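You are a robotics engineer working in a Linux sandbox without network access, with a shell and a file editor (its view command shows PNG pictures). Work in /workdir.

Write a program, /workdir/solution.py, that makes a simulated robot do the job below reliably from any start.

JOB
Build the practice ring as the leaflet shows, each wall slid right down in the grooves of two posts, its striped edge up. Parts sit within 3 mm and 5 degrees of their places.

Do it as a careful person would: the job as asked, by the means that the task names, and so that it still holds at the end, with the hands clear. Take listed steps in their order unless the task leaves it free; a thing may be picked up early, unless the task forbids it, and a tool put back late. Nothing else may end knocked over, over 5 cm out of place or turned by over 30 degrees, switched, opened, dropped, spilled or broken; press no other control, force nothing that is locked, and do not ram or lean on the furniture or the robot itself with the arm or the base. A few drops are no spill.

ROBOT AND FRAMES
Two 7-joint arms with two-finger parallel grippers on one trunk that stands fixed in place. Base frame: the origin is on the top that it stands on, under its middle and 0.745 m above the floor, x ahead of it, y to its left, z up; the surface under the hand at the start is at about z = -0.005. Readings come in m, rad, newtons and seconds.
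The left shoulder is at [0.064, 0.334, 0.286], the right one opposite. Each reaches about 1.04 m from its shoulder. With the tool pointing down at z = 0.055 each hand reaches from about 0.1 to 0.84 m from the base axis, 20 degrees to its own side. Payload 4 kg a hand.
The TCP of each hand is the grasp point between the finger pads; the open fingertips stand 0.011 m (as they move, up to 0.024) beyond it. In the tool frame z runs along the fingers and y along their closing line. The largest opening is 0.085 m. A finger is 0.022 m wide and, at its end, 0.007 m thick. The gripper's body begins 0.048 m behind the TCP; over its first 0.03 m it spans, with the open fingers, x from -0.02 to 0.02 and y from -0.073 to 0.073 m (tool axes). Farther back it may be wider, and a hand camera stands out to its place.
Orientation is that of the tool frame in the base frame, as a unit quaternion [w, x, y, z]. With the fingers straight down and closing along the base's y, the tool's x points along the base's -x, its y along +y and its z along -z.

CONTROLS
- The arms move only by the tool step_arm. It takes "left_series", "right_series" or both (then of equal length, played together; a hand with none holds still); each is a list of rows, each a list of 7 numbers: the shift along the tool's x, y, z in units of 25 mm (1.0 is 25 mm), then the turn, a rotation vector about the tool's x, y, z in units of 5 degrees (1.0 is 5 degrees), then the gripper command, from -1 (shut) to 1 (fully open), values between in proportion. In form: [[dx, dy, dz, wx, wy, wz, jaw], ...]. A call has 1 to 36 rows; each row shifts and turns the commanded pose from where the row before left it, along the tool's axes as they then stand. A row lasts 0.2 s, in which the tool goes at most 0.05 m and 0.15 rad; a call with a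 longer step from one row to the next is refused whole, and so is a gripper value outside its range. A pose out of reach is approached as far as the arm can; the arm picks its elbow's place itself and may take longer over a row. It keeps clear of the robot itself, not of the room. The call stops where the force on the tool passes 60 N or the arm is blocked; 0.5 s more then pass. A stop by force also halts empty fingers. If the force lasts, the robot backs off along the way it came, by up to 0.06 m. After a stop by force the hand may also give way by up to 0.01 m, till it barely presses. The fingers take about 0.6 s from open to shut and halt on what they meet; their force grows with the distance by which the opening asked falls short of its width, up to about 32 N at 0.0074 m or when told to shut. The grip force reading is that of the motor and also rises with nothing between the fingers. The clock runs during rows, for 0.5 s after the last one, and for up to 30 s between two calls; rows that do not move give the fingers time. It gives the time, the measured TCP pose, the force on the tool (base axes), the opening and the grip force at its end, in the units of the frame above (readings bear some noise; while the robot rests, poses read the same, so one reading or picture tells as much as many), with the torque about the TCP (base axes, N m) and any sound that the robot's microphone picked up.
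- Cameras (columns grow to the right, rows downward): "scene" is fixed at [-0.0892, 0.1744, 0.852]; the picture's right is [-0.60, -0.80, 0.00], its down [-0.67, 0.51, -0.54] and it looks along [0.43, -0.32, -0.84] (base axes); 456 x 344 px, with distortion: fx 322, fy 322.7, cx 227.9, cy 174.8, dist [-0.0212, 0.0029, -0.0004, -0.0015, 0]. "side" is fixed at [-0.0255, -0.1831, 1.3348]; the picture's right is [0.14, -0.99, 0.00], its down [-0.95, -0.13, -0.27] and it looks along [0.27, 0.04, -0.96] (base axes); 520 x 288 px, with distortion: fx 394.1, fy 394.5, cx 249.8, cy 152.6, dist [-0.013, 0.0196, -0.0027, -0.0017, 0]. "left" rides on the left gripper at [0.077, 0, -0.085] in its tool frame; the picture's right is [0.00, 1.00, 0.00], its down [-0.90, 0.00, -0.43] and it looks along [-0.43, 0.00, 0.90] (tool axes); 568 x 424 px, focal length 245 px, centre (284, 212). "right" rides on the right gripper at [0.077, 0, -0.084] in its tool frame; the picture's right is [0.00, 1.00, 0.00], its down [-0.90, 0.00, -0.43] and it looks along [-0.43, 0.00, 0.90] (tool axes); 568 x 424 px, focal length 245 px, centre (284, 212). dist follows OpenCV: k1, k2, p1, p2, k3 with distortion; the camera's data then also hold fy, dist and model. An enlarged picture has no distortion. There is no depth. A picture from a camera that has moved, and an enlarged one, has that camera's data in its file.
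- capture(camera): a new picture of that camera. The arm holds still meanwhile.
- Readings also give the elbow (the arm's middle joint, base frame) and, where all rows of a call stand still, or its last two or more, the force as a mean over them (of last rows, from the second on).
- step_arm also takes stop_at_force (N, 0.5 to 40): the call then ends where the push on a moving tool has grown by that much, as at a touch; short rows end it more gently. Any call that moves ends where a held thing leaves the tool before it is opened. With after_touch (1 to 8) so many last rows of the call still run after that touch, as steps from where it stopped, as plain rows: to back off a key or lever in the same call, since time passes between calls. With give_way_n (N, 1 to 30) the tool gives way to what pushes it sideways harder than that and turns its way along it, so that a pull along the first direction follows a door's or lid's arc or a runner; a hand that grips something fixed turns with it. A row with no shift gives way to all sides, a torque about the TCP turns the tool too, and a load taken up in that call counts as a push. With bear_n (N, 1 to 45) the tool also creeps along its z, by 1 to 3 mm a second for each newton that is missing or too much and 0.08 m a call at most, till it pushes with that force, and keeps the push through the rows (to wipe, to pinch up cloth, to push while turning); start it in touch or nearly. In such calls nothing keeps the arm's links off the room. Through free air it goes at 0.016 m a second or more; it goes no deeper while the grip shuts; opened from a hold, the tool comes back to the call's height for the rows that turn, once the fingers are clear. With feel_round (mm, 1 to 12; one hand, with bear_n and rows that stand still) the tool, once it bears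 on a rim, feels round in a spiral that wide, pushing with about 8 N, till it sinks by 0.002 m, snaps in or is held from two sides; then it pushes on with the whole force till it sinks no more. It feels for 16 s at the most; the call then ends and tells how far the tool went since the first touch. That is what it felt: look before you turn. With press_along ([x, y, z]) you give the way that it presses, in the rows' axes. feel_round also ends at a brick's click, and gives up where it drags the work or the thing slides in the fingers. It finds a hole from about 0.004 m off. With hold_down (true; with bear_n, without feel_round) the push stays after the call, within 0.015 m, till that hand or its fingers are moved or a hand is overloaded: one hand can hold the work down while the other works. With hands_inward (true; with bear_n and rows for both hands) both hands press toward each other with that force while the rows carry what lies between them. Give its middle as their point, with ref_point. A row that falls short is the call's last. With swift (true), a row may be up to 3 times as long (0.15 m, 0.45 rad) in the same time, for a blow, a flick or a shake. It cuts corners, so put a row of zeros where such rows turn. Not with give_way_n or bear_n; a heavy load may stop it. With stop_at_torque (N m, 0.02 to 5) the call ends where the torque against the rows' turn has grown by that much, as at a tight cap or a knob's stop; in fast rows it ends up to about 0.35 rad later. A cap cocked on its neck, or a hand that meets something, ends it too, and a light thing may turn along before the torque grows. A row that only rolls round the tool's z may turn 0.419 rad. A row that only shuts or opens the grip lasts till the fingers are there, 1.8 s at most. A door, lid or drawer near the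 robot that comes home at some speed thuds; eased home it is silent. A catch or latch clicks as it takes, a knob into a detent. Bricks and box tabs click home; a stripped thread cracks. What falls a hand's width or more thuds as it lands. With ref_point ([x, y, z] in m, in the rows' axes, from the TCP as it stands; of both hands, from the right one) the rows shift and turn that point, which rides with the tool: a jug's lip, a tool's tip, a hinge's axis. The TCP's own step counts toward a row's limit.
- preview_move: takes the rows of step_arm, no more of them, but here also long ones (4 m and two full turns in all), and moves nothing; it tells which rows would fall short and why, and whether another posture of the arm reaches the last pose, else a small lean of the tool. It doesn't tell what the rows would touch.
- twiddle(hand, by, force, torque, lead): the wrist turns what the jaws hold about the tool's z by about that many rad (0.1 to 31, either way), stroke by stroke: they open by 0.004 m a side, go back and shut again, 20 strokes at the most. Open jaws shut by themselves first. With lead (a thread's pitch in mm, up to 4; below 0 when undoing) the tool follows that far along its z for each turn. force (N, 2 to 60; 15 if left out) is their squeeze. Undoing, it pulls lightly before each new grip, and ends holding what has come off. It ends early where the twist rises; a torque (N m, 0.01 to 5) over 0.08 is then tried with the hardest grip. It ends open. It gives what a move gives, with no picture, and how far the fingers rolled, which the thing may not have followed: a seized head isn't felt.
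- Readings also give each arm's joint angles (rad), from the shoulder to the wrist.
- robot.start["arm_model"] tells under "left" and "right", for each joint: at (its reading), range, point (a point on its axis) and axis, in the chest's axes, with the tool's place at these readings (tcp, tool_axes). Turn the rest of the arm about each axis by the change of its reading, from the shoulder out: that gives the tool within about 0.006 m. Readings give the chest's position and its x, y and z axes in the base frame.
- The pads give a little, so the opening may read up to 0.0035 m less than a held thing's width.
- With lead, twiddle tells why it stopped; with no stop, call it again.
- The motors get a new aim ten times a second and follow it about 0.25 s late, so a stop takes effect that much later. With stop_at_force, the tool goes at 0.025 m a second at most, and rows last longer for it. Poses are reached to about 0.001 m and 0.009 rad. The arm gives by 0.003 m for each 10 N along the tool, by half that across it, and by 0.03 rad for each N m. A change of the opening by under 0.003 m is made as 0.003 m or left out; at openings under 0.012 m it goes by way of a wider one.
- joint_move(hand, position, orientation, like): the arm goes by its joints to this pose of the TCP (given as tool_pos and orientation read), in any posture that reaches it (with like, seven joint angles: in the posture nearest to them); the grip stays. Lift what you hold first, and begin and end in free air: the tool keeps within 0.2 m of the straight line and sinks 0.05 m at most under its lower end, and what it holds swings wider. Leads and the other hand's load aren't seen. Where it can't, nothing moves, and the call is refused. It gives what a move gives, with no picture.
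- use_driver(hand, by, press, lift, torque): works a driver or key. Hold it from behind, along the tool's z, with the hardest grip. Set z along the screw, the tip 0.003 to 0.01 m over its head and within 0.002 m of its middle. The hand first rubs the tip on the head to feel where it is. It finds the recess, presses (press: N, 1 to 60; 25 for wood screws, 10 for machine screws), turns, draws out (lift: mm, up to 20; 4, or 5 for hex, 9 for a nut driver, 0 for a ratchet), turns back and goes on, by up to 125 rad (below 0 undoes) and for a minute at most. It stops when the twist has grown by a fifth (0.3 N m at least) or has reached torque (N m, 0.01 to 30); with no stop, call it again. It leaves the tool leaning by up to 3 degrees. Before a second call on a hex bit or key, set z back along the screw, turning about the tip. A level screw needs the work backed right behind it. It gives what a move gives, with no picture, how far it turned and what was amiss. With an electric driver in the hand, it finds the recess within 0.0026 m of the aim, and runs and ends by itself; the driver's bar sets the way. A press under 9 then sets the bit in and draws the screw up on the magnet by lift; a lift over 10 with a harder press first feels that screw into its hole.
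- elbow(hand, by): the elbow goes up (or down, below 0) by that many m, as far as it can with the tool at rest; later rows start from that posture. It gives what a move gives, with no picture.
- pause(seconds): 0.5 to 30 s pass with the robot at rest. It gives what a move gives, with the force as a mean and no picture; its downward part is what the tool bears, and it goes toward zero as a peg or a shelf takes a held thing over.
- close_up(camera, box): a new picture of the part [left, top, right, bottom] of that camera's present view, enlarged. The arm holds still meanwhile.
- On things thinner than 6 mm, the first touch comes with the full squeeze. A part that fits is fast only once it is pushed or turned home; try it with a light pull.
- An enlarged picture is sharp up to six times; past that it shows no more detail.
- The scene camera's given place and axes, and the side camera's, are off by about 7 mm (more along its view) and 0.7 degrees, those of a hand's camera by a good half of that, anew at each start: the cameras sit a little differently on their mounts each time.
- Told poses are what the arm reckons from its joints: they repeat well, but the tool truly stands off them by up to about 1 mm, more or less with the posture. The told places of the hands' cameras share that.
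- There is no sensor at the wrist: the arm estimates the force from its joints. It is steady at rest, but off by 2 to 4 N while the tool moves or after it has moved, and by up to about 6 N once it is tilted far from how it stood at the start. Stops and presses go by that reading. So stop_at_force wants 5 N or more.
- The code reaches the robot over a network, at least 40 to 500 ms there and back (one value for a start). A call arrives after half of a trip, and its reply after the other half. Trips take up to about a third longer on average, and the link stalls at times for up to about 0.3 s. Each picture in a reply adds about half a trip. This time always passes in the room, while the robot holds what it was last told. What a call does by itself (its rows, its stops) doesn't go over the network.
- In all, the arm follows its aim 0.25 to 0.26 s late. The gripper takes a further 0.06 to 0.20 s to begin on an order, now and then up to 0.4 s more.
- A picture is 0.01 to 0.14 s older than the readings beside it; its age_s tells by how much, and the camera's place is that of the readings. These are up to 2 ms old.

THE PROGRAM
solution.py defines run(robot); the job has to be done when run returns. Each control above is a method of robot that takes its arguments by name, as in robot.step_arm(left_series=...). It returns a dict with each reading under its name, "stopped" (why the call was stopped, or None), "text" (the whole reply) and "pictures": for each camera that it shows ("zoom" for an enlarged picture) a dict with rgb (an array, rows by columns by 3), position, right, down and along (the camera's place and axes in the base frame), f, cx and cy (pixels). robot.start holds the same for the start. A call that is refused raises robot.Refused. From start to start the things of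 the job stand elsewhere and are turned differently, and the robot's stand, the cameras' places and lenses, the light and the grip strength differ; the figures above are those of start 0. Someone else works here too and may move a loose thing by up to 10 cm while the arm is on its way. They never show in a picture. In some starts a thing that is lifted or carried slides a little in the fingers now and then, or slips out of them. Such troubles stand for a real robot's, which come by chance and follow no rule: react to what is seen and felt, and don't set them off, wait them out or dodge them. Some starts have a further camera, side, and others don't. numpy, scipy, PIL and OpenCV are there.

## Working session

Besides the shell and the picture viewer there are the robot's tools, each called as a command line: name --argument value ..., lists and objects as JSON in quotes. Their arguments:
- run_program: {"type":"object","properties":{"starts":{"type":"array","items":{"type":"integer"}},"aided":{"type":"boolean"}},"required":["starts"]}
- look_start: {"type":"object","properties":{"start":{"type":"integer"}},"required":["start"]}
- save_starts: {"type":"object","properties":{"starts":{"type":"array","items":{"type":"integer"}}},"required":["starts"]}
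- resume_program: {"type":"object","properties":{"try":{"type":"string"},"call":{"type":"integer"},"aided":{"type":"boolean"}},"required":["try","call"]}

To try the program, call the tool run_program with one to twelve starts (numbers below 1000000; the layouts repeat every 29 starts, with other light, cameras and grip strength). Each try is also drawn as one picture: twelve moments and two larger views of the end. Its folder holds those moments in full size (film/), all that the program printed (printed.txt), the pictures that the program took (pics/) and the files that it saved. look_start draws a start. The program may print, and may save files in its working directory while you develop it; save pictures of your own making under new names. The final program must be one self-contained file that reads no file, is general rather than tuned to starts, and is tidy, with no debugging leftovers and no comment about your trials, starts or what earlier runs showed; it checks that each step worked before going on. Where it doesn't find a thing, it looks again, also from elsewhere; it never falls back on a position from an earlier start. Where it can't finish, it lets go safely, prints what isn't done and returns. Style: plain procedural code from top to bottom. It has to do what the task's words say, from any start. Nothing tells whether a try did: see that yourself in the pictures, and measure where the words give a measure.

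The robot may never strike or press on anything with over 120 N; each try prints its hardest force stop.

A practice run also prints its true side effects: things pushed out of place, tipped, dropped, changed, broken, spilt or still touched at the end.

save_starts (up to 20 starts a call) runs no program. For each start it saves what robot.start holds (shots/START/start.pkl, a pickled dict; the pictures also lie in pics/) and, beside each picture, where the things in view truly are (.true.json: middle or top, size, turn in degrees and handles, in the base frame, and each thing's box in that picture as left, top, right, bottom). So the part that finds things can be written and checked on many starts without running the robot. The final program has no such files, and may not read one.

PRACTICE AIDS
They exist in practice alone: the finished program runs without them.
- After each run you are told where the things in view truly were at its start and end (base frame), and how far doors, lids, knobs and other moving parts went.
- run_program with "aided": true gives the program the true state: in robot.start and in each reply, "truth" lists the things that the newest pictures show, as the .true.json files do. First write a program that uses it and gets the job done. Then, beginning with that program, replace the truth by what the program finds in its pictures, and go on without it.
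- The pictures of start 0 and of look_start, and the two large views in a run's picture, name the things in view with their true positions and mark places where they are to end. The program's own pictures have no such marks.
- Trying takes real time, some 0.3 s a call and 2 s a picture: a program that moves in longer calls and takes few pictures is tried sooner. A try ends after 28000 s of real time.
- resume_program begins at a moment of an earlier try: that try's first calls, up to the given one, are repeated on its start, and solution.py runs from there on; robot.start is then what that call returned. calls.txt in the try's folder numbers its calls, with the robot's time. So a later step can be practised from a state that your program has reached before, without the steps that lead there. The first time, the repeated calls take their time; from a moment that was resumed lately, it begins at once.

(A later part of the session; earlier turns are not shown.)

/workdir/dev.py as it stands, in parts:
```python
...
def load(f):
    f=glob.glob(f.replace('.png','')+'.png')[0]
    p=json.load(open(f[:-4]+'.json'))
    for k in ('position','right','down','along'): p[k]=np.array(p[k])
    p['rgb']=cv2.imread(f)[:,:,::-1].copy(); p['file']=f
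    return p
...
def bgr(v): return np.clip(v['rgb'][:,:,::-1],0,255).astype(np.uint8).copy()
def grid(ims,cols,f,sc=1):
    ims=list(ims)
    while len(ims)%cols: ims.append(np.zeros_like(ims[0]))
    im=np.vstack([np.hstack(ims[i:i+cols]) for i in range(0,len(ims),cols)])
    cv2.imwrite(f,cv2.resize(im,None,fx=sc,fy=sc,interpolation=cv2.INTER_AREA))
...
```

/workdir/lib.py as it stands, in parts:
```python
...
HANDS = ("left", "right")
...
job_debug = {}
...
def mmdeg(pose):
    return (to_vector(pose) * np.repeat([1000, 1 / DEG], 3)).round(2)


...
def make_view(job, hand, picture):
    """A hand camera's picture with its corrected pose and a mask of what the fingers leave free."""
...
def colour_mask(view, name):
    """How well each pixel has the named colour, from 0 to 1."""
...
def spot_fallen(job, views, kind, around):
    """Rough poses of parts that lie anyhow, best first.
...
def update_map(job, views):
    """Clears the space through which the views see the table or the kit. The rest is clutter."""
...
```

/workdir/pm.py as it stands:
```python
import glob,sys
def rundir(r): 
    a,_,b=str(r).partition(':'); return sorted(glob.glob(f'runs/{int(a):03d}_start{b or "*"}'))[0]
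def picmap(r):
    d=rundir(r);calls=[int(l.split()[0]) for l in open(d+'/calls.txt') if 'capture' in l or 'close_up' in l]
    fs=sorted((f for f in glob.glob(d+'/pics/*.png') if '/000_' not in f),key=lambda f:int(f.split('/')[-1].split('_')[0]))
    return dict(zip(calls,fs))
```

```bash
cd /workdir && sed -n '/LOST/,$p' runs/021_start92/log.txt | head -60 | cut -c1-160; echo; sed -n '/LOST/,$p' runs/021_start95/log.txt | head -40 | cut -c1-160; cat m.py
```

```text
 131  252.8 LOST lid [0.467 -0.273 0.107]
 193  377.5 fallen lid [0.43]
 193  377.5 noted lid [220.8 -133.1 -1.4 -0.55 -0.67 -28.54]
 206  404.6 inspect lid right 2 0.332 [220.7 -135.5 -11.27 165.4 3.99 -21.11]
 212  414.2 inspect lid right 3 0.292 [220.5 -135 -7.3 155.9 9.38 11.43]
 259  524.7 fallen lid [0.44]
 259  524.7 noted lid [224.1 -133.2 -1.03 1.65 -1.29 128.3]
 272  554.1 inspect lid right 2 0.380 [222.2 -136.4 -11.62 -48.35 -153.7 7.01]
 279  570.9 inspect lid right 3 0.314 [222.6 -134.5 -6.55 -44.49 -151.5 -15.02]
 490 1022.0 fallen lid [0.58]
 490 1022.0 noted lid [216.3 -138.1 12.55 -120.6 -9.59 -123.8]
 503 1050.2 inspect lid right 2 0.375 [217.5 -136.9 9.72 -74.98 50.68 -65.99]
 510 1067.5 inspect lid right 3 0.346 [216.5 -135.7 2.5 -112 -15.39 -116.8]

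 127  207.4 LOST lid [0.538 -0.489 0.18]
 218  375.8 fallen lid [0.51]
 218  375.8 noted lid [565.8 -587.4 22.38 5.11 -94.59 -6.41]
 229  392.8 inspect lid right 2 0.322 [564 -589.1 20.38 -44.02 -102.8 50.99]
 235  402.0 inspect lid right 3 0.237 [566.7 -585 21.91 10.88 -106.2 -10.12]
 622 1137.1 fallen lid [0.49]
 622 1137.1 noted lid [-6.63 14.12 40.43 18.28 -85.67 63.75]
# m.py run[:start] cols scale call... : pictures by call number, with recorded fits drawn when 'd' is given
from dev import *
from pm import *
import pickle,os
r,cols,sc=sys.argv[1],int(sys.argv[2]),float(sys.argv[3]);ims=[];dr='d' in sys.argv
for n in sys.argv[4:]:
    if n=='d': continue
    if ':' in n: r=n;continue
    M=picmap(r);n=max(k for k in M if k<=int(n));im=cv2.imread(M[n])
    if dr:
        F=[f for f in pickle.load(open(rundir(r)+'/fits.pkl','rb')) if f['views'][-1]['call']==n]
        if F: f=max(F,key=lambda f:f['share']);im=draw(thaw(f['views'][-1],M),f['kind'],f['pose'])
    im=im[::-1,::-1].copy();cv2.putText(im,f'{r} {n}',(3,20),0,0.7,(0,255,0),2);ims.append(im)
grid(ims,cols,'v/a.png',sc)
```

View /workdir/runs/021_start92/film.png

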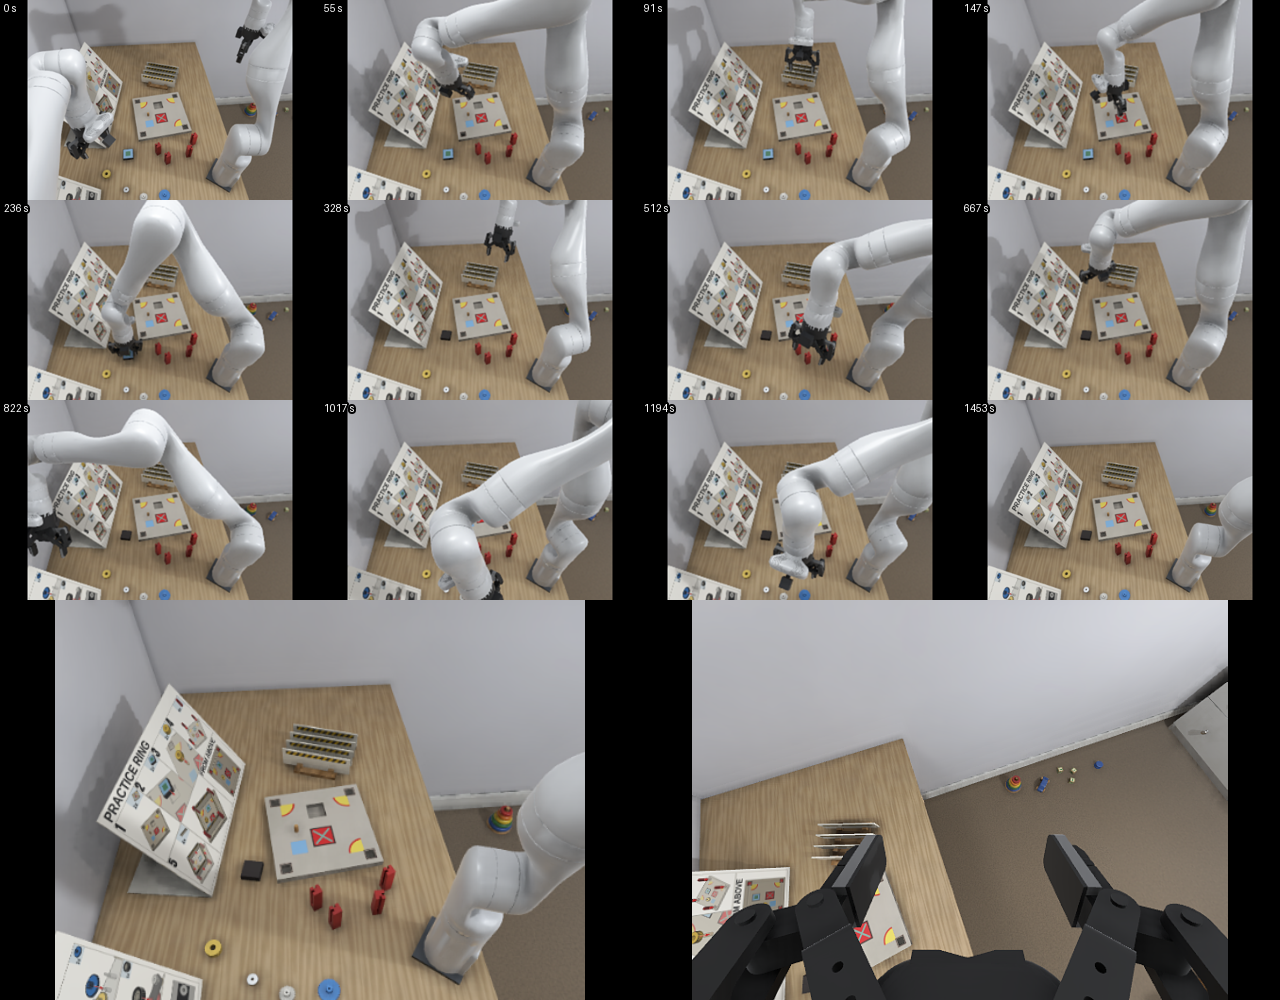

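```bash
cd /workdir && cat src/50* src/55*
```

```text
# ---------------------------------------------------------------- finding the parts

def table_height(job):
    return ROUGH_TABLE if job["board"] is None else job["board"][2, 3] - BOARD_THICK


def on_board(job, points):
    return np.abs(apply(inv(job["board"]), points)[..., :2]).max(axis=-1) < BOARD_HALF


def redness(view):
    return view["hues"][..., 0] - 0.5 * np.clip(view["hues"][..., 1], 0.1, 0.7)


def colour_mask(view, name):
    """How well each pixel has the named colour, from 0 to 1."""
    red, yellow, light = np.moveaxis(view["hues"], -1, 0)
    if name == "red":
        return ramp(redness(view), 0.3, 0.5)
    if name == "green":
        return ramp(-red, 0.12, 0.22) * ramp(yellow, 0.02, 0.12)
    if name == "blue":
        return ramp(-red, 0.03, 0.1) * ramp(-yellow, -0.05, 0.03)
    if name == "yellow":
        return ramp(yellow, 0.42, 0.52) * ramp(-red, -0.36, -0.28) * ramp(light, 3.9, 4.3)
    if name == "lid":
        black = ramp(-light, -4.0, -3.7) * ramp(-yellow, -0.3, -0.22) * ramp(-red, -0.3, -0.2)
        return np.max([colour_mask(view, "green"), colour_mask(view, "blue"), black], axis=0)
    if name == "stripes":
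        near = np.ones((7, 7), np.uint8)
        both = [ramp(yellow, 0.46, 0.58) * ramp(-red, -0.36, -0.28) * ramp(light - cv2.erode(light, near), 0.2, 0.4),
                ramp(cv2.dilate(light, near) - light, 0.5, 0.75)]
        return ramp(np.min([cv2.GaussianBlur(mask, (0, 0), 2.5) for mask in both], axis=0), 0.02, 0.2)
    if name == "white":
        return ramp(-abs(yellow - 0.1), -0.12, -0.06) * ramp(-abs(red - 0.06), -0.14, -0.07) * ramp(light, 4.2, 5.1)
    return ramp(-light, -4.35, -4.0)


def plan_view(views, grid, name):
    """The colour's share at each grid point over the views that see it, and how many do."""
    total, count = 0, 0
    for view in views:
        both = sample(np.dstack([colour_mask(view, name) * view["open"], view["open"]]), pixels(view, grid))
        total, count = total + both[..., 0], count + both[..., 1]
    return total / np.maximum(count, 1), count


def ring_mean(plan, cell, inner, outer):
    steps = np.arange(-int(outer / cell), int(outer / cell) + 1) * cell
    radius = np.hypot(*np.meshgrid(steps, steps))
    ring = ((radius >= inner) & (radius <= outer)).astype(np.float32)
    return cv2.filter2D(plan, -1, ring / ring.sum())


def peaks(score, grid, least, apart):
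    """Rows and columns of the best scores, best first."""
    score, found = score.copy(), []
    while score.max() > least and len(found) < 8:
        found.append(np.unravel_index(score.argmax(), score.shape))
        score[norm(grid[..., :2] - grid[found[-1]][:2], axis=-1) < apart] = 0
    return found


def spot_parts(job, views, kind, low, high):
    """Rough poses of the lids, tyres or standing posts that the views agree on, best first."""
    cell = 0.003 if kind == "post" else 0.002
    grid = ground_grid(low, high, cell, table_height(job) + HALF[kind][2])
    grid[..., 2] += BOARD_THICK * on_board(job, grid)
    top = grid + HALF[kind][2] * UP
    if kind == "lid":
        (green, count), (blue, _) = plan_view(views, top, "green"), plan_view(views, top, "blue")
        score = np.minimum(ring_mean(green, cell, 0, 0.009), ring_mean(blue, cell, 0.015, 0.019))
        score -= ring_mean(blue, cell, 0.031, 0.035)
    elif kind == "tyre":
        (yellow, count), (dark, _) = plan_view(views, top, "yellow"), plan_view(views, top, "dark")
        score = np.minimum(ring_mean(yellow, cell, 0.008, 0.014), 0.2 + ring_mean(dark, cell, 0, 0.004))
        score -= ring_mean(yellow, cell, 0.025, 0.029)
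    else:
        levels = [plan_view(views, grid + height * UP, "red") for height in np.linspace(-0.03, 0.035, 5)]
        count = np.min([level[1] for level in levels], axis=0)
        score = np.min([ring_mean(level[0], cell, 0, 0.009) for level in levels], axis=0)
        score -= 0.5 * np.min([ring_mean(level[0], cell, 0.018, 0.024) for level in levels], axis=0)
    job_debug["scores"] = [round(float(score[at]), 2) for at in peaks(score * (count > 1.5), grid, 0.3, 0.02)]  #DBG
    return [frame(grid[at]) for at in peaks(score * (count > 1.5), grid, 0.55, 0.02)]


def spot_walls(job, views, low, high):
    """Rough poses of the walls that stand in the holder, found by their bright top edges."""
    cell = 0.002
    grid = ground_grid(low, high, cell, table_height(job) + HOLDER_FLOOR + 2 * HALF["wall"][2])
    white, count = plan_view(views, grid, "white")
    white = cv2.morphologyEx(white, cv2.MORPH_TOPHAT, np.ones((7, 7), np.uint8))
    patch = ground_grid((-0.11, -0.11), (0.111, 0.111), cell, 0)
    score, yaws = np.zeros_like(white), np.zeros_like(white)
    for yaw in np.arange(0, 180, 1.5) * DEG:
        along, across = np.moveaxis(abs(apply(frame(yaw=-yaw), patch))[..., :2], -1, 0)
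        strip = ramp(-across, -0.003, -0.001) * np.where(along < HALF["wall"][0], 1.0, -1.0 * (along < 0.108))
        flanks = (abs(across - 0.008) < 0.002) & (along < HALF["wall"][0])
        match = cv2.filter2D(white, -1, strip / strip[strip > 0].sum() - flanks / flanks.sum())
        yaws[match > score] = yaw
        score = np.maximum(score, match)
    walls = []
    job_debug["scores"] = []  #DBG
    while score.max() > 0.25 and len(walls) < 4:
        job_debug["scores"].append(round(float(score.max()), 2))  #DBG
        at = np.unravel_index(score.argmax(), score.shape)
        walls.append(frame(grid[at] - HALF["wall"][2] * UP, float(yaws[at])))
        score[np.all(abs(apply(inv(walls[-1]), grid))[..., :2] < (0.19, 0.02), axis=-1)] = 0
    job_debug["scores"].append(round(float(score.max()), 2))  #DBG
    return walls


def anneal(places, turns, rate, least):
    """Jiggles many poses toward a better rating. Returns the distinct good ones, best first."""
    chance, scores = np.random.default_rng(0), rate(places, turns)
    for step in np.geomspace(1, 0.06, 160):
        tried_places = places + step * chance.normal(0, 0.008, places.shape)
        tried_turns = Rotation.from_rotvec(step * chance.normal(0, 0.5, places.shape) * chance.random((len(places), 1))).as_matrix() @ turns
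        tried = rate(tried_places, tried_turns)
        better = tried > scores
        places[better], turns[better], scores[better] = tried_places[better], tried_turns[better], tried[better]
        keep = np.argsort(-scores)[:max(300, int(0.99 * len(scores)))]
        places, turns, scores = places[keep], turns[keep], scores[keep]
    found = []
    job_debug["scores"] = []  #DBG
    for place, spin, score in zip(places, turns, scores):
        if score > least and all(norm(place - pose[:3, 3]) > 0.018 for pose in found):
            found.append(frame(place))
            found[-1][:3, :3] = spin
            job_debug["scores"].append(round(float(score), 2))  #DBG
    return found


def spot_fallen(job, views, kind, around):
    """Rough poses of parts that lie anyhow, best first.

    They are sought in the space that has the part's colour in all the views.
    """
    cell, low = 0.003, np.r_[around - 0.2, table_height(job)]
    grid = low + cell * np.moveaxis(np.indices((134, 134, 34)), 0, -1)
    share, count = plan_view(views, grid, {"post": "red", "tyre": "yellow", "lid": "lid"}[kind])
    space = ramp(share, 0.6, 0.95) * (count > 1.5)
    for pose, half, _ in floor_boxes(job) + kit_boxes(job):
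        space[np.all(abs(apply(inv(pose), grid)) < half, axis=-1)] = 0
    if np.sum(space > 0.6) < 20:
        return []
    inner = box_points(0, HALF[kind] - 2.5 * MM, 0.01)
    if kind == "tyre":
        inner[:, :2] = unit(inner[:, :2]) * (HALF[kind][0] - 2.5 * MM)
    points = np.vstack([inner, inner * (HALF[kind] + 7 * MM) / (HALF[kind] - 2.5 * MM)])
    weights, smooth = np.repeat([1, -0.6], len(inner)) / len(inner), 0.6 * space + 0.4 * gaussian_filter(space, 1.5)

    def rate(places, turns):
        where = (turns @ points.T + (places - low)[..., None]) / cell
        return map_coordinates(smooth, np.moveaxis(where, 1, 0), order=1) @ weights

    chance = np.random.default_rng(0)
    return anneal(chance.choice(grid[space > 0.6], 1200), Rotation.from_quat(chance.normal(size=(1200, 4))).as_matrix(), rate, 0.42)


def spot_fallen_walls(job, views, around):
    """Rough poses of walls that lie anyhow, best first, found by their striped bands."""
    band = box_corners((BAND_HALF, 0.002, (BAND_HIGH - BAND_LOW) / 2), (BAND_HIGH + BAND_LOW) / 2 * UP)
    known = [apply(part["pose"], band) for part in parts_of(job, "wall")]
    masks = [colour_mask(view, "stripes") * view["open"] * (1 - silhouette(view, known, 0.012)) for view in views]
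    chance, pairs = np.random.default_rng(0), np.zeros((0, 2, 3))
    for view, mask in zip(views, masks):
        if np.sum(mask > 0.4) > 20:
            spots = chance.choice(np.argwhere(mask > 0.4)[:, ::-1], (1500, 2))
            rays = np.dstack([(spots - view["centre"]) / view["f"], np.ones((1500, 2))]) @ view["pose"][:3, :3].T
            heights = table_height(job) + chance.uniform(0, 0.08, (1500, 1, 1))
            pairs = np.vstack([pairs, view["pose"][:3, 3] + rays * (heights - view["pose"][2, 3]) / rays[..., 2:]])
    pairs = pairs[np.all(norm(pairs[..., :2] - around, axis=-1) < 0.27, axis=1)]
    if len(pairs) < 20:
        return []
    steps = np.r_[np.linspace(-0.08, 0.08, 20), -0.098, 0.098]
    weights = np.r_[np.ones(20), -1, -1] / 20 / len(views)

    def rate(places, turns):
        points = places[:, None] + steps[:, None] * turns[:, None, :, 0]
        outside = np.maximum(abs(points[..., 2] - table_height(job) - 0.045).max(axis=1) - 0.045, 0)
        return sum(sample(mask, pixels(view, points)) for view, mask in zip(views, masks)) @ weights - 5 * outside - 0.1 * turns[:, 2, 0] ** 2

    turns = np.array([frame(yaw=np.arctan2(y, x))[:3, :3] for x, y, _ in pairs[:, 1] - pairs[:, 0]])
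    found = []
    for line in anneal(pairs.mean(axis=1), turns, rate, 0.1)[:3]:
        guesses = [line @ turn(x=roll * DEG) @ shift(z=-(BAND_HIGH + BAND_LOW) / 2) for roll in range(0, 360, 20)]
        found += [fit_part(views, "wall", guess, 6 * MM, np.repeat([5 * MM, 0.2], 3)) for guess in guesses]
    job_debug["scores"] = job_debug["scores"][:3] + [round(float(fit[1]), 2) for fit in sorted(found, key=lambda fit: -fit[1])[:3]]  #DBG
    return [pose for pose, share in sorted(found, key=lambda fit: -fit[1])[:2] if share > 0.45]


# ---------------------------------------------------------------- what stands in the way

def solid_of(part):
    return apply(part["pose"], box_corners(HALF[part["kind"]]))


def holders(job, part):
    return [hand for hand in HANDS if job["held"][hand] is part]


def table_hues(job, views):
    """The table's hues, taken from a band around the board."""
    ring = ground_grid((-0.2, -0.2), (0.2, 0.2), 0.01, -BOARD_THICK).reshape(-1, 3)
    ring = apply(job["board"], ring[np.abs(ring[:, :2]).max(axis=1) > 0.14])
    return np.median(np.vstack([sample(view["hues"], pixels(view, ring))[sample(view["open"], pixels(view, ring)) > 0.99]
                                for view in views]), axis=0)


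def update_map(job, views):
    """Clears the space through which the views see the table or the kit. The rest is clutter."""
    grid = ground_grid(AREA_LOW, AREA_HIGH, MAP_CELL, table_height(job))
    boxes = floor_boxes(job)[1:] + kit_boxes(job, [part for part in job["parts"] if not part["measured"]])
    known, near = [apply(pose, box_corners(half)) for pose, half, _ in boxes], np.zeros_like(job["clutter"])
    for corners in known:
        cv2.fillConvexPoly(near, cv2.convexHull(((corners[:, :2] - AREA_LOW) / MAP_CELL)[:, ::-1].astype(np.int32)), 1)
    near = cv2.dilate(near, np.ones((13, 13), np.uint8))
    for view in views:
        off = view["hues"] - job["table hues"]
        table = (abs(off[..., 0] - 0.03) < 0.09) & (abs(off[..., 1] - 0.06) < 0.125)
        table = cv2.morphologyEx(table.astype(np.uint8), cv2.MORPH_OPEN, np.ones((3, 3), np.uint8))
        _, labels, stats, _ = cv2.connectedComponentsWithStats(table)
        table = (table > 0) & (stats[labels, cv2.CC_STAT_AREA] > 500)
        clear = np.dstack([table, silhouette(view, known, 0.012)]) * view["open"][..., None]
        job["looked at"] |= sample(view["open"], pixels(view, grid)) > 0.5
        for level, height in enumerate(MAP_LEVELS):
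            unsure = job["clutter"] > level
            to_table, to_kit = sample(clear, pixels(view, grid[unsure] + height * UP)).T
            job["clutter"][unsure] = np.where(to_table + to_kit * near[unsure] > 0.5, level, job["clutter"][unsure])
    clutter = cv2.morphologyEx(job["clutter"] * job["looked at"], cv2.MORPH_OPEN, np.ones((3, 3), np.uint8))
    # The room's walls may stand anywhere outside the outline of the bare table and the robot.
    bare = cv2.morphologyEx((job["clutter"] == 0).astype(np.uint8), cv2.MORPH_OPEN, np.ones((9, 9), np.uint8))
    if bare.any():
        _, labels, stats, _ = cv2.connectedComponentsWithStats(bare)
        table = np.argwhere(labels == 1 + stats[1:, cv2.CC_STAT_AREA].argmax())
        robot = (box_corners((0.2, 0.5, 0))[:, :2] - AREA_LOW) / MAP_CELL
        outline = cv2.convexHull(np.vstack([table, robot])[:, ::-1].astype(np.int32))
        clutter[cv2.fillConvexPoly(np.zeros_like(bare), outline, 1) == 0] = len(MAP_LEVELS) + 1
    job_debug["clutter"] = clutter  #DBG
    job["room"] = np.array([cv2.distanceTransform((clutter <= level).astype(np.uint8), cv2.DIST_L2, 5)
                            - cv2.distanceTransform((clutter > level).astype(np.uint8), cv2.DIST_L2, 5)
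                            for level in range(len(MAP_LEVELS) + 1)]).clip(-99, 99) * MAP_CELL


def floor_boxes(job):
    """The table and the board as boxes: (pose, half size, rounding)."""
    boxes = [(shift(z=table_height(job) - 1), (3, 3, 1), 0)]
    if job["board"] is not None:
        boxes.append((job["board"] @ shift(z=-BOARD_THICK / 2), (BOARD_HALF, BOARD_HALF, BOARD_THICK / 2), 0))
    return boxes


def hand_boxes(tool, opening):
    """The fingers, the camera and the wrist."""
    boxes = [(tool @ frame(middle), half, 0) for middle, half in finger_boxes(opening) + [CAMERA_BOX]]
    return boxes + [(tool @ shift(z=-0.22), (0.02, 0.02, 0.112), 0.03)]


def kit_boxes(job, skip=()):
    """The peg, the holder and the parts."""
    if job["board"] is None:
        return []
    boxes = [(job["board"] @ shift(*PEG, PEG_HEIGHT / 2), (0.005, 0.005, PEG_HEIGHT / 2), 0)]
    for slot in job["holder"]:
        boxes.append((slot @ shift(z=-0.034), (0.06, 0.021, 0.006), 0))
        boxes += [(slot @ shift(x, 0, -0.021), (0.009, 0.011, 0.007), 0) for x in (-0.045, 0.045)]
    return boxes + [(part["pose"], HALF[part["kind"]], 0) for part in without(job["parts"], skip)]


def robot_boxes():
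    """The arms' feet and the mast between them."""
    boxes = [(shift(z=0.02), (0, 0, 0.03), 0.055), (shift(-0.02, 0, 0.098), (0.09, 0.027, 0.014), 0),
             (shift(-0.095, 0, 0.45) @ turn(y=-15.5 * DEG), (0, 0, 0.36), 0.024)]
    for x, y, z in SHOULDER.values():
        boxes += [(shift(x, y), (0.055, 0.055, 0.008), 0), (shift(x, y, 0.1), (0, 0, 0.12), 0.048),
                  (shift(x, y, z), (0, 0, 0.02), 0.072)]
    return boxes


def box_distance(boxes, points):
    """The least distance from the points to the boxes, below zero inside one."""
    least, middle = 1.0, points.mean(axis=0)
    spread = norm(points - middle, axis=1).max()
    for pose, half, rounding in boxes:
        if norm(np.maximum(abs((middle - pose[:3, 3]) @ pose[:3, :3]) - half, 0)) - rounding - spread < min(least, 0.04):
            beyond = abs((points - pose[:3, 3]) @ pose[:3, :3]) - half
            least = min(least, np.min(norm(np.maximum(beyond, 0), axis=1) + np.minimum(beyond.max(axis=1), 0)) - rounding)
    return least


def clutter_distance(job, points):
    """The least level distance from the points to the mapped clutter."""
    level = np.searchsorted(MAP_LEVELS[1:], points[:, 2] - table_height(job))
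    level[points[:, 2] - table_height(job) > MAP_LEVELS[-1]] = len(MAP_LEVELS)
    cells = np.clip(((points[:, :2] - AREA_LOW) / MAP_CELL).round().astype(int), 0, np.array(job["clutter"].shape) - 1)
    return job["room"][level, cells[:, 0], cells[:, 1]].min()
# ---------------------------------------------------------------- measuring a part

def outline_edges(half, eye, change, spacings, rounding=0.0):
    """The outline of a box with rounded edges, as seen from the eye (in the box's frame)."""
    edges = []
    for axis, signs in itertools.product(range(3), itertools.product((-1.0, 1.0), repeat=2)):
        corner, along = np.insert(signs, axis, 0), np.eye(3)[axis]
        if np.sum(corner * eye > half) == 1:
            out = unit(np.cross(along, corner * half - eye))
            out *= np.sign(out @ corner)
            middle = corner * (half - rounding) + rounding * out
            edges.append(line_edge(middle - along * half, middle + along * half, out, 0, change, spacings[axis], 0.08))
    return np.vstack(edges)


def part_edges(kind, view, pose):
    """The edges of a part that this view can show."""
    half, eye = HALF[kind], apply(inv(pose), view["pose"][:3, 3])
    top = np.copysign(half[2], eye[2]) * UP
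    if kind == "lid" and unit(eye)[2] > 0.25:
        return np.vstack([square_edges(top, 0.02057, BLUE, DARK), square_edges(top, 0.01035, GREEN, BLUE)])
    if kind == "lid":
        return outline_edges(half, eye, (1, 1, 1), np.full(3, 2 * MM))
    if kind == "tyre":
        angles = np.arange(0, 360, 9) * DEG
        hole, rim = arc_edge(top, TYRE_HOLE, angles, 0, (1, 1, 0)), arc_edge(top, half[0], angles, (3, 3, -6.5), 0)
        rim[rim[:, 6:9] @ eye > half[0], 2] *= -1
        return np.vstack([hole[hole[:, 6:9] @ unit(eye) < 0.15], rim])
    if kind == "post":
        edges = outline_edges(half - 0.05 * MM, eye, (-3, 8, 5), np.array([0.8, 0.8, 2]) * MM, 0.6 * MM)
        return edges[abs(edges[:, :2]).min(axis=1) > 3.5 * MM]
    edges = outline_edges(half, eye, (-1, -2, -3), np.array([3, 0.4, 3]) * MM, 0.2 * MM)
    if abs(pose[2, 2]) > 0.95:
        edges = edges[(edges[:, 2] * pose[2, 2] > 0.01) | (abs(edges[:, 4]) > 0.5)]
    if abs(eye[1]) < 0.25 * abs(eye[2]):
        return edges
    corners = np.array([(x * BAND_HALF, np.copysign(half[1], eye[1]), z)
                        for x, z in ((-1, BAND_LOW), (1, BAND_LOW), (1, BAND_HIGH), (-1, BAND_HIGH))])
    return np.vstack([edges] + [line_edge(start, end, np.cross([0, 1, 0], unit(end - start)), 0, (0, 0, 1), 3 * MM)
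                                for start, end in zip(corners, np.roll(corners, -1, axis=0))])


def symmetric(kind):
    """Turns that leave the part's outline as it is."""
    return [frame(yaw=k * np.pi / 2) @ turn(x=flip) for flip in (0, np.pi) for k in range(0, 4, 2 if kind == "wall" else 1)]


def fit_part(views, kind, guess, reach, slack):
    """The part's pose near the guess and the share of its edges that the views bear out."""
    finest = 0.7 * MM if len(views) == 1 else 1.5 * MM
    reaches = [width for width in np.array([12, 6, 3, 1.5, 0.7]) * MM if finest <= width <= reach] + [finest]
    if kind == "post":
        views = [dict(view, tint=np.minimum(redness(view), 0.8)) for view in views]
    if kind == "tyre":
        slack = slack * [1, 1, 1, 1, 1, 0]
    found = fit_edges(views, guess, lambda view, pose: part_edges(kind, view, pose), reaches, slack)  #DBG
    record(views, kind=kind, guess=guess, reach=reach, slack=slack, pose=found[0], share=found[1])  #DBG
    return found  #DBG
    return fit_edges(views, guess, lambda view, pose: part_edges(kind, view, pose), reaches, slack)


def resting_slack(pose):
    """How far a part that keeps its tilt may be off, in its own axes."""
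    upright = pose[2, :3] ** 2
    return np.r_[4 * MM * (1 - upright) + 0.6 * MM, 0.2 * upright + 0.001]


def fit_held(view, kind, in_hand, may_have_slid):
    """Where a part sits in the fingers, or None if it isn't seen."""
    closing = in_hand[1, :3] ** 2
    slack = np.r_[3 * MM * (1 - closing) + 0.2 * MM, 0.004 * closing + 0.003]
    best, best_score = None, 0.45
    for tip, drop in itertools.product((0, -5, 5, -10, 10, -16, 16), (0, 4, -4, 8, 12, -8, 16, 20, 24, -12)):
        guess = shift(z=-drop * MM) @ view["tool"] @ turn(y=tip * DEG) @ in_hand
        pose, share = fit_part([view], kind, guess, 3 * MM, slack)
        moved = to_vector(inv(view["tool"] @ in_hand) @ pose)
        score = share - min(0.05, 15 * norm(moved[:3])) - 0.6 * norm(moved[3:])
        if score > best_score + 0.02:
            best, best_score = inv(view["tool"]) @ pose, score
            job_debug["held"] = (round(float(share), 2), mmdeg(inv(in_hand) @ best))  #DBG
        stayed = best_score > 0.65 and norm(best[:3, 3] - in_hand[:3, 3]) < 0.5 * MM
        if not may_have_slid or best_score > 0.9 or (stayed and drop < -8):
            break
    return best


def shows_stripes(view, pose):
    """Whether the brightness swings along a wall's band as the stripes make it."""
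    eye = apply(inv(pose), view["pose"][:3, 3])
    band = [(x, np.copysign(HALF["wall"][1], eye[1]), (BAND_LOW + BAND_HIGH) / 2)
            for x in np.linspace(-BAND_HALF, BAND_HALF, 80, endpoint=False)]
    where = pixels(view, apply(pose, band))
    light, seen = sample(view["hues"], where)[:, 2], sample(view["open"], where) > 0.99
    if seen.sum() < 30 or abs(eye[1]) < 0.25 * abs(eye[2]):
        return False
    return abs(np.fft.rfft((light - light[seen].mean()) * seen)[STRIPES]) > 0.1 * seen.sum()


def unevenness(view, pose, middle, along, across, normal):
    """How much a groove-sized patch differs from the face beside it, or None if it is hidden."""
    sight = unit(apply(inv(pose), view["pose"][:3, 3]) - middle)
    steps = np.array([-2, -1, 0, 1, 2, -6.5, -5, 5, 6.5]) * MM
    points = middle + steps[:, None, None] * across + np.linspace(-2, 2, 5)[:, None] * MM * along
    where = pixels(view, apply(pose, points))
    if sight @ normal < 0.3 or sample(view["open"], where).min() < 0.99:
        return None
    values = sample(view["hues"], where).mean(axis=1)
    return norm(values[:5] - np.median(values[5:], axis=0), axis=1).mean()


def orient_post(views, pose):
    """Turns a fitted post so that its grooves lie where the views show them. Also tells if that is clear."""
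    sites = []
    for out, end in itertools.product(SIDES, (-1, 1)):
        across = np.cross(UP, out)
        sites += [(0.0073 * out + 0.037 * end * UP, out, across, end * UP), (0.01 * out + 0.031 * end * UP, UP, across, out),
                  (0.01 * out + 0.01 * end * UP, UP, across, out)]
    seen = [(site[0], unevenness(view, pose, *site)) for view in views for site in sites]
    seen = [(middle, np.clip(np.log(value / 0.1 + 1e-6), -1, 1)) for middle, value in seen if value is not None]
    job_debug["sites"] = [((m * 1000).round().tolist(), round(float(v), 2)) for m, v in seen]  #DBG
    scored = []
    for spin in symmetric("post"):
        grooved = [max(x, y) > 0.005 and z > -0.023 for x, y, z in (apply(inv(spin), middle) for middle, _ in seen)]
        scored.append((sum(value for (_, value), yes in zip(seen, grooved) if yes), pose @ spin))
    scored.sort(key=lambda item: -item[0])
    job_debug["grooves"] = [round(float(s), 2) for s, _ in scored]  #DBG
    return scored[0][1], scored[0][0] - scored[1][0] > 0.7
```

```bash
cd /workdir && cat src/30*; python3 m.py 021:95 3 0.8 228 229 234 235 218 212 d; cat dev.py pm.py; ls t*.py
```

```text
# ---------------------------------------------------------------- pictures

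def box_corners(half, middle=(0, 0, 0)):
    return np.array(list(itertools.product((-1, 1), repeat=3))) * half + middle


def box_points(middle, half, spacing):
    """Points all over a box's surface."""
    axes = [np.linspace(-size, size, int(np.ceil(2 * size / spacing)) + 1) for size in half]
    points = np.stack(np.meshgrid(*axes), -1).reshape(-1, 3)
    return points[np.any(abs(points) > np.array(half) - 1e-9, axis=1)] + middle


def fingertip(opening):
    """How far the fingertips stand beyond the TCP."""
    return np.sqrt(0.057 ** 2 - (opening / 2 - 0.006) ** 2) - 0.0342


def finger_boxes(opening):
    """The fingers and their links as (middle, half size) in the tool frame."""
    tip, inner = fingertip(opening), opening / 2
    boxes = [((0, 0, -0.063), (0.02, 0.073, 0.015))]
    for width, outer, near, far in ((0.011, inner + 0.008, tip - 0.012, tip),
                                    (0.011, inner + 0.016, tip - 0.037, tip - 0.012),
                                    (0.02, min(inner + 0.04, 0.075), tip - 0.052, tip - 0.037),
                                    (0.02, min(inner + 0.06, 0.08), -0.05, tip - 0.052)):
        for side in (-1, 1):
            boxes.append(((0, side * (inner + outer) / 2, (near + far) / 2),
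                          (width, (outer - inner) / 2, (far - near) / 2)))
    return boxes


def pixels(view, points):
    local = (np.asarray(points, float) - view["pose"][:3, 3]) @ view["pose"][:3, :3]
    return local[..., :2] / np.maximum(local[..., 2:], 0.002) * view["f"] + view["centre"]


def sample(image, where, outside=0.0):
    """The image's values at pixel places, which may come in an array of any shape."""
    flat = np.clip(where.reshape(-1, 2), -9, 9999).astype(np.float32)
    grid = np.vstack([flat, np.zeros((-len(flat) % 512 or 512, 2), np.float32)]).reshape(-1, 512, 2)
    values = cv2.remap(image, grid, None, cv2.INTER_LINEAR, borderValue=(outside,) * 3)
    return values.reshape(-1, *image.shape[2:])[:len(flat)].reshape(where.shape[:-1] + image.shape[2:])


def silhouette(view, solids, grow=0.0):
    """A mask of the convex solids (arrays of corners), grown by an angle of view."""
    mask = np.zeros(view["rgb"].shape[:2], np.uint8)
    for corners in solids:
        hull = cv2.convexHull(np.clip(pixels(view, corners) * 16, -3e5, 3e5).round().astype(np.int32))
        cv2.fillConvexPoly(mask, hull, 1, shift=4)
        if grow:
            cv2.polylines(mask, [hull], True, 1, int(2 * grow * view["f"]) + 1, shift=4)
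    return mask.astype(np.float32)


def hues(rgb):
    """Log ratios red to green and green to blue, and log brightness."""
    logs = np.log(np.asarray(rgb, np.float32) + 4)
    return np.stack([logs[..., 0] - logs[..., 1], logs[..., 1] - logs[..., 2], logs.mean(axis=-1)], -1)


def make_view(job, hand, picture):
    """A hand camera's picture with its corrected pose and a mask of what the fingers leave free."""
    told = frame(picture["position"])
    axes = np.column_stack([picture["right"], picture["down"], picture["along"]])
    told[:3, :3] = Rotation.from_matrix(axes).as_matrix()
    view = {"hand": hand, "rgb": np.asarray(picture["rgb"], np.float32), "f": picture["f"],
            "centre": np.array([picture["cx"], picture["cy"]]) - 0.5,
            "told": told, "pose": told @ job["camera error"][hand], "tool": told @ inv(job["mount"][hand])}
    view["hues"] = hues(cv2.GaussianBlur(view["rgb"], (0, 0), 0.7)) - job["cast"][hand]
    fingers = [apply(view["tool"], box_corners(half, middle)) for middle, half in finger_boxes(opening_now(job, hand))]
    view["open"] = 1 - silhouette(view, fingers, 0.012 if hand in job["calibrated"] else 0.06)
    view["call"], view["cast"] = job.get("calls", [0])[0], job["cast"][hand]  #DBG
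    return view


def look(job, hand):
    return make_view(job, hand, job["robot"].capture(camera=hand)["pictures"][hand])


def look_closely(job, hand, points, margin=8):
    """An enlarged picture of the part of the hand's view that holds these points."""
    whole = dict(job["lens"][hand], pose=tool_now(job, hand) @ job["mount"][hand] @ job["camera error"][hand])
    where = np.clip(pixels(whole, points), 0, PICTURE_SIZE)
    share = np.clip(np.max((np.ptp(where, axis=0) + 2 * margin) / PICTURE_SIZE), 1 / 6, 1)
    if share > 0.85:
        return look(job, hand)
    size = share * PICTURE_SIZE
    corner = np.clip((where.min(axis=0) + where.max(axis=0) - size) / 2, 0, PICTURE_SIZE - size)
    box = [int(round(value)) for value in (*corner, *corner + size)]
    return make_view(job, hand, job["robot"].close_up(camera=hand, box=box)["pictures"]["zoom"])


def ramp(values, low, high):
    return np.clip((values - low) / (high - low), 0, 1)


def ground_grid(low, high, cell, height):
    """Points of a level grid, x down the rows and y along them."""
    x, y = np.meshgrid(np.arange(low[0], high[0], cell), np.arange(low[1], high[1], cell), indexing="ij")
    return np.dstack([x, y, np.full_like(x, height)])


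# ---------------------------------------------------------------- fitting models to edges
# An edge model has a row for each sample: place, direction along, direction out, colour change.

def line_edge(start, end, out, inside, outside, spacing=2 * MM, trim=0.12):
    start, end = np.asarray(start, float), np.asarray(end, float)
    shares = np.linspace(trim, 1 - trim, max(3, int(norm(end - start) / spacing)))[:, None]
    rest = np.r_[unit(end - start), out, unit(np.subtract(outside, inside))]
    return np.hstack([start + shares * (end - start), np.tile(rest, (len(shares), 1))])


def square_edges(middle, half, inside, outside, spacing=2 * MM):
    return np.vstack([line_edge(middle + half * (out - along), middle + half * (out + along), out, inside, outside, spacing)
                      for out, along in zip(SIDES, np.roll(SIDES, 1, axis=0))])


def arc_edge(middle, radius, angles, inside, outside):
    out = np.column_stack([np.cos(angles), np.sin(angles), 0 * angles])
    change = np.tile(unit(np.subtract(outside, inside)), (len(out), 1))
    return np.hstack([middle + radius * out, np.cross(UP, out), out, change])


def find_edges(view, pose, edges, reach):
    """Looks across each sample, up to reach pixels, for the colour change that it stands for."""
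    where = pixels(view, apply(pose, edges[:, :3]))
    along = unit(pixels(view, apply(pose, edges[:, :3] + 1e-4 * edges[:, 3:6])) - where)
    across = along[:, ::-1] * [-1, 1]
    out = pixels(view, apply(pose, edges[:, :3] + 1e-4 * edges[:, 6:9])) - where
    across *= np.where(np.sum(across * out, axis=1) < 0, -1, 1)[:, None]
    steps = np.arange(-reach - 2, reach + 2.01, 0.5)
    lines = where[:, None] + across[:, None] * steps[:, None]
    colours = sum(sample(view["rgb"], lines + k * along[:, None]) for k in (-1.5, 0, 1.5)) / 3
    each, change, weight = np.arange(len(edges)), edges[:, 9:], 1 - 0.3 * (steps / reach) ** 2
    if "tint" in view:
        # The edge lies where the part's own tint ends, whatever colour lies beyond.
        tint = sum(sample(view["tint"], lines + k * along[:, None]) for k in (-1.5, 0, 1.5)) / 3
        fall = -gaussian_filter1d(tint, 2, axis=1, order=1) * (np.roll(tint, 4, axis=1) > 0.22)
        best = np.argmax((fall * weight)[:, 4:-4], axis=1) + 4
        change = unit(colours[each, best + 3] - colours[each, best - 3]) * (fall[each, best, None] > 0.02)
        weight = abs(steps - steps[best, None]) < 1.6
    slope = 2 * gaussian_filter1d(np.einsum("nsc,nc->ns", colours, change), 1.6, axis=1, order=1)
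    best = np.argmax((slope * weight)[:, 4:-4], axis=1) + 4
    before, peak, after = (slope[each, best + k] for k in (-1, 0, 1))
    offset = steps[best] + np.clip(0.25 * (before - after) / np.minimum(before - 2 * peak + after, -1e-6), -1, 1)
    seen = sample(view["open"], lines[:, ::3]).min(axis=1) > 0.99
    return where + across * offset[:, None], across, seen, seen & (peak > 3)


def fit_edges(views, pose, model, reaches, slack):
    """Refines a pose so that the model's edges meet the pictures'.

    model(view, pose) gives the edges, reaches are the search widths in turn, and slack says how
    far each of the six coordinates may be off. Returns the pose and the share of edges met.
    """
    change, met, count = np.zeros(6), 0, 0
    for reach in reaches:
        found, count = [], 0
        for view in views:
            now = pose @ from_vector(change * slack)
            edges = model(view, now)
            width = max(2.0, reach * view["f"] / norm(now[:3, 3] - view["pose"][:3, 3]))
            where, across, seen, good = find_edges(view, now, edges, width)
            found.append((view, edges[good, :3], where[good], across[good] / (width / 5)))
            count += seen.sum()
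        if sum(len(item[1]) for item in found) < 12:
            return pose, 0.0

        def misses(guess):
            moved = pose @ from_vector(guess * slack)
            return np.concatenate([np.sum((pixels(view, apply(moved, points)) - where) * across, axis=1)
                                   for view, points, where, across in found])

        for _ in range(8):
            miss = misses(change)
            slopes = np.column_stack([(misses(change + 1e-3 * axis) - miss) / 1e-3 for axis in np.eye(6)])
            weighted = slopes.T / (1 + miss ** 2) / 4
            change -= np.linalg.solve(weighted @ slopes + np.eye(6), weighted @ miss + change)
        met = np.sum(np.abs(misses(change)) < 2)
    return pose @ from_vector(change * slack), met / max(count, 40)
import json,glob,cv2,numpy as np
np.set_printoptions(suppress=True,linewidth=200,precision=4)
def load(f):
    f=glob.glob(f.replace('.png','')+'.png')[0]
    p=json.load(open(f[:-4]+'.json'))
    for k in ('position','right','down','along'): p[k]=np.array(p[k])
    p['rgb']=cv2.imread(f)[:,:,::-1].copy(); p['file']=f
    return p
import lib
from lib import *
def fakejob(w=0.085):
    a=np.arctan2(0.4302,0.9027);M=frame((0.0773,0,-0.0858));M[:3,:3]=np.array([[0,1,0],[-np.cos(a),0,-np.sin(a)],[-np.sin(a),0,np.cos(a)]]).T
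    return {'mount':{h:M for h in HANDS},'camera error':{h:np.eye(4) for h in HANDS},'cast':{h:np.zeros(3,np.float32) for h in HANDS},'calibrated':set(),'reading':{h+'_grip_width':w for h in HANDS}}
from lay import truth
def tpose(t): return frame(t['centre'],t['yaw']*DEG)
def bgr(v): return np.clip(v['rgb'][:,:,::-1],0,255).astype(np.uint8).copy()
def grid(ims,cols,f,sc=1):
    ims=list(ims)
    while len(ims)%cols: ims.append(np.zeros_like(ims[0]))
    im=np.vstack([np.hstack(ims[i:i+cols]) for i in range(0,len(ims),cols)])
    cv2.imwrite(f,cv2.resize(im,None,fx=sc,fy=sc,interpolation=cv2.INTER_AREA))
def draw(v,kind,pose,im=None,col=(0,255,0)):
    im=bgr(v) if im is None else im
    e=part_edges(kind,v,pose) if kind!='board' else board_edges()
    w=pixels(v,apply(pose,e[:,:3]));ok=sample(v['open'],w)>.99
    for p,o in zip(w,ok):
        if abs(p).max()<5000: cv2.circle(im,tuple((p*16).round().astype(int).tolist()),14,col if o else (255,0,255),-1,cv2.LINE_AA,4)
    return im
def thaw(v,M):
    v=dict(v);v['rgb']=cv2.imread(M[v['call']])[:,:,::-1].astype(np.float32);v['open']=cv2.imdecode(v['open'],0).astype(np.float32)
    v['hues']=hues(cv2.GaussianBlur(v['rgb'],(0,0),.7))-v['cast'];return v
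import glob,sys
def rundir(r): 
    a,_,b=str(r).partition(':'); return sorted(glob.glob(f'runs/{int(a):03d}_start{b or "*"}'))[0]
def picmap(r):
    d=rundir(r);calls=[int(l.split()[0]) for l in open(d+'/calls.txt') if 'capture' in l or 'close_up' in l]
    fs=sorted((f for f in glob.glob(d+'/pics/*.png') if '/000_' not in f),key=lambda f:int(f.split('/')[-1].split('_')[0]))
    return dict(zip(calls,fs))
t1.py
t10.py
t11.py
t12.py
t13.py
t14.py
t15.py
t16.py
t17.py
t18.py
t19.py
t2.py
t20.py
t21.py
t22.py
t23.py
t3.py
t4.py
t5.py
t6.py
t7.py
t8.py
t9.py
```

View /workdir/v/a.png

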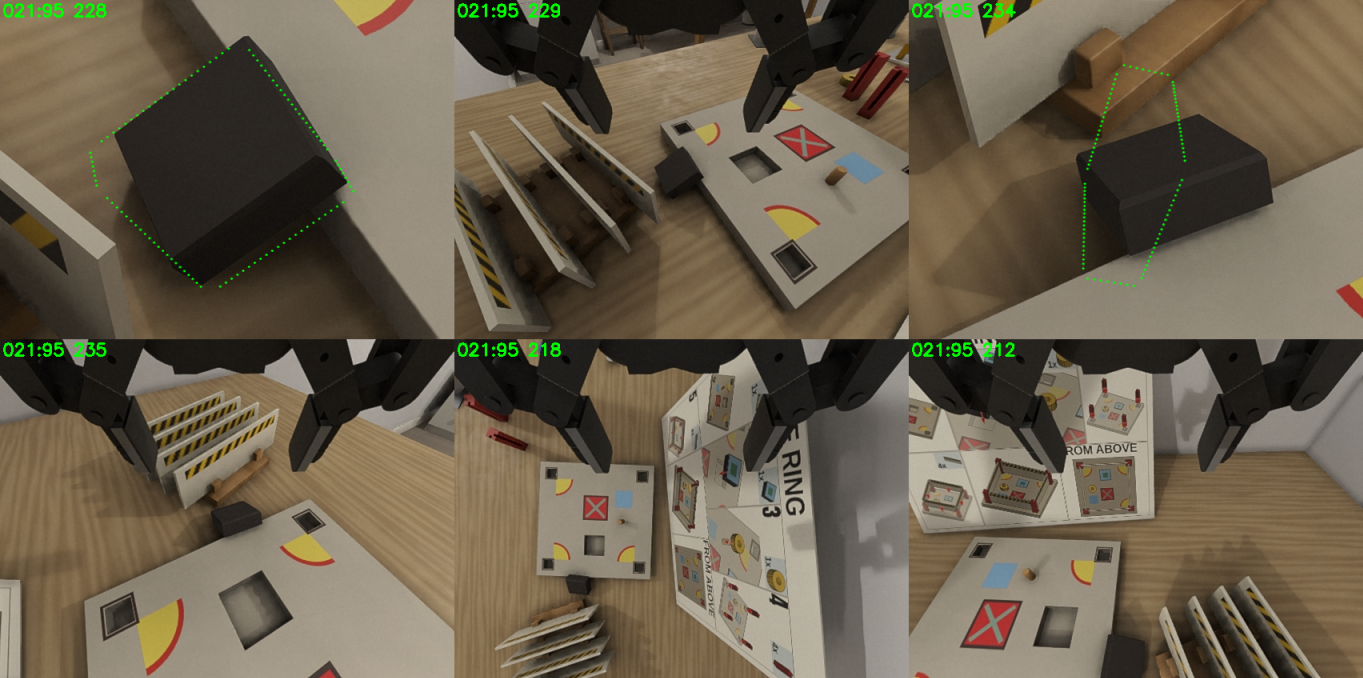

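```bash
cd /workdir && head -30 t22.py; grep -n "capture" runs/021_start92/calls.txt | awk -F'[: ]+' '$2>128 && $2<200' | cut -c1-100; grep -n "capture" runs/021_start95/calls.txt | awk -F'[: ]+' '$2>125 && $2<240' | cut -c1-100; grep -H "LOST lid" runs/*/log.txt
```

```text
from dev import *
from pm import *
import pickle,time
job=pickle.load(open(rundir('018:34')+'/job.pkl','rb'));update_map(job,[])
M=picmap('018:34')
for n in (586,600):
    p=load(M[max(k for k in M if k<=n)]);v=make_view(job,'right',p);tool=v['tool'];pts=hand_points(.085)[::3]
    print(mmdeg(tool),posture('right',tool),norm(wrist_offset('right',tool)),crowding(job,apply(tool,pts)),arm_cost(job,'right',tool))
135:135 259.3 s capture
140:140 266.8 s capture
145:145 275.9 s capture
150:150 287.2 s capture
158:158 306.2 s capture
163:163 314.6 s capture
169:169 326.3 s capture
174:174 338.4 s capture
178:178 347.9 s capture
182:182 354.4 s capture
188:188 368.8 s capture
193:193 378.0 s capture
199:199 393.2 s capture
131:131 212.8 s capture
137:137 221.1 s capture
143:143 230.1 s capture
152:152 247.7 s capture
157:157 257.3 s capture
164:164 276.1 s capture
169:169 285.7 s capture
174:174 294.3 s capture
180:180 303.8 s capture
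186:186 319.1 s capture
191:191 328.5 s capture
196:196 338.1 s capture
201:201 346.4 s capture
206:206 352.9 s capture
212:212 366.1 s capture
218:218 376.0 s capture
223:223 385.0 s capture
229:229 393.4 s capture
235:235 402.7 s capture
239:239 408.6 s capture
runs/017_start15/log.txt: 175  282.2 LOST lid [0.322 0.02 0.104]
runs/018_start29/log.txt: 200  323.6 LOST lid [0.405 0.16 0.106]
runs/018_start29/log.txt: 260  418.0 LOST lid [0.356 0.048 0.112]
runs/018_start31/log.txt: 178  359.8 LOST lid [0.35 0.124 0.11]
runs/018_start32/log.txt: 177  286.6 LOST lid [0.288 -0.097 0.105]
runs/018_start34/log.txt: 385  660.1 LOST lid [0.244 -0.134 0.114]
runs/018_start35/log.txt: 219  345.4 LOST lid [0.389 -0.421 0.109]
runs/018_start35/log.txt: 284  436.8 LOST lid [0.383 -0.439 0.11]
runs/018_start50/log.txt: 179  306.6 LOST lid [0.319 0.189 0.111]
runs/018_start50/log.txt: 244  412.9 LOST lid [0.32 0.189 0.109]
runs/020_start65/log.txt: 189  319.3 LOST lid [0.353 -0.034 0.114]
runs/021_start101/log.txt: 168  281.3 LOST lid [0.27 0.054 0.112]
runs/021_start92/log.txt: 131  252.8 LOST lid [0.467 -0.273 0.107]
runs/021_start95/log.txt: 127  207.4 LOST lid [0.538 -0.489 0.18]
runs/021_start97/log.txt: 171  298.5 LOST lid [0.4 0.137 0.11]
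runs/021_start97/log.txt: 236  398.8 LOST lid [0.303 0.021 0.107]
runs/021_start99/log.txt: 195  348.3 LOST lid [0.339 0.032 0.11]
```

```bash
cd /workdir && cat > t24.py <<'E'
from dev import *
from pm import *
import pickle,time
CASES=[('021:92','right',(135,140,145,150),(0.467,-0.273)),('021:95','right',(131,137,143,152),(0.538,-0.489)),('021:95','right',(201,206,212,218),(0.538,-0.709))]
def getv(r,hand,ns):
    job=pickle.load(open(rundir(r)+'/job.pkl','rb'));update_map(job,[])
    job['reading']=dict(job['reading'],**{h+'_grip_width':0.085 for h in HANDS})
    job['parts']=[p for p in job['parts'] if p['kind']!='lid']
    M=picmap(r)
    return job,[make_view(job,hand,load(M[n])) for n in ns]
if __name__=='__main__':
    ims=[]
    for r,hand,ns,at in CASES:
        job,vs=getv(r,hand,ns)
        for v in vs:
            m=colour_mask(v,'lid')*v['open'];im=bgr(v).astype(float);im=im*(1-m[...,None])+m[...,None]*[255,0,255];ims.append(im.astype(np.uint8)[::-1,::-1])
        print([mmdeg(p) for p in spot_fallen(job,vs,'lid',np.array(at))],job_debug.get('scores'))
    grid(ims,4,'v/a.png',0.7)
E
python3 t24.py
```

```text
[] []
[] []
[array([ 557.83, -591.96,   21.13, -115.11,   -1.97,   12.52])] [0.56]
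```

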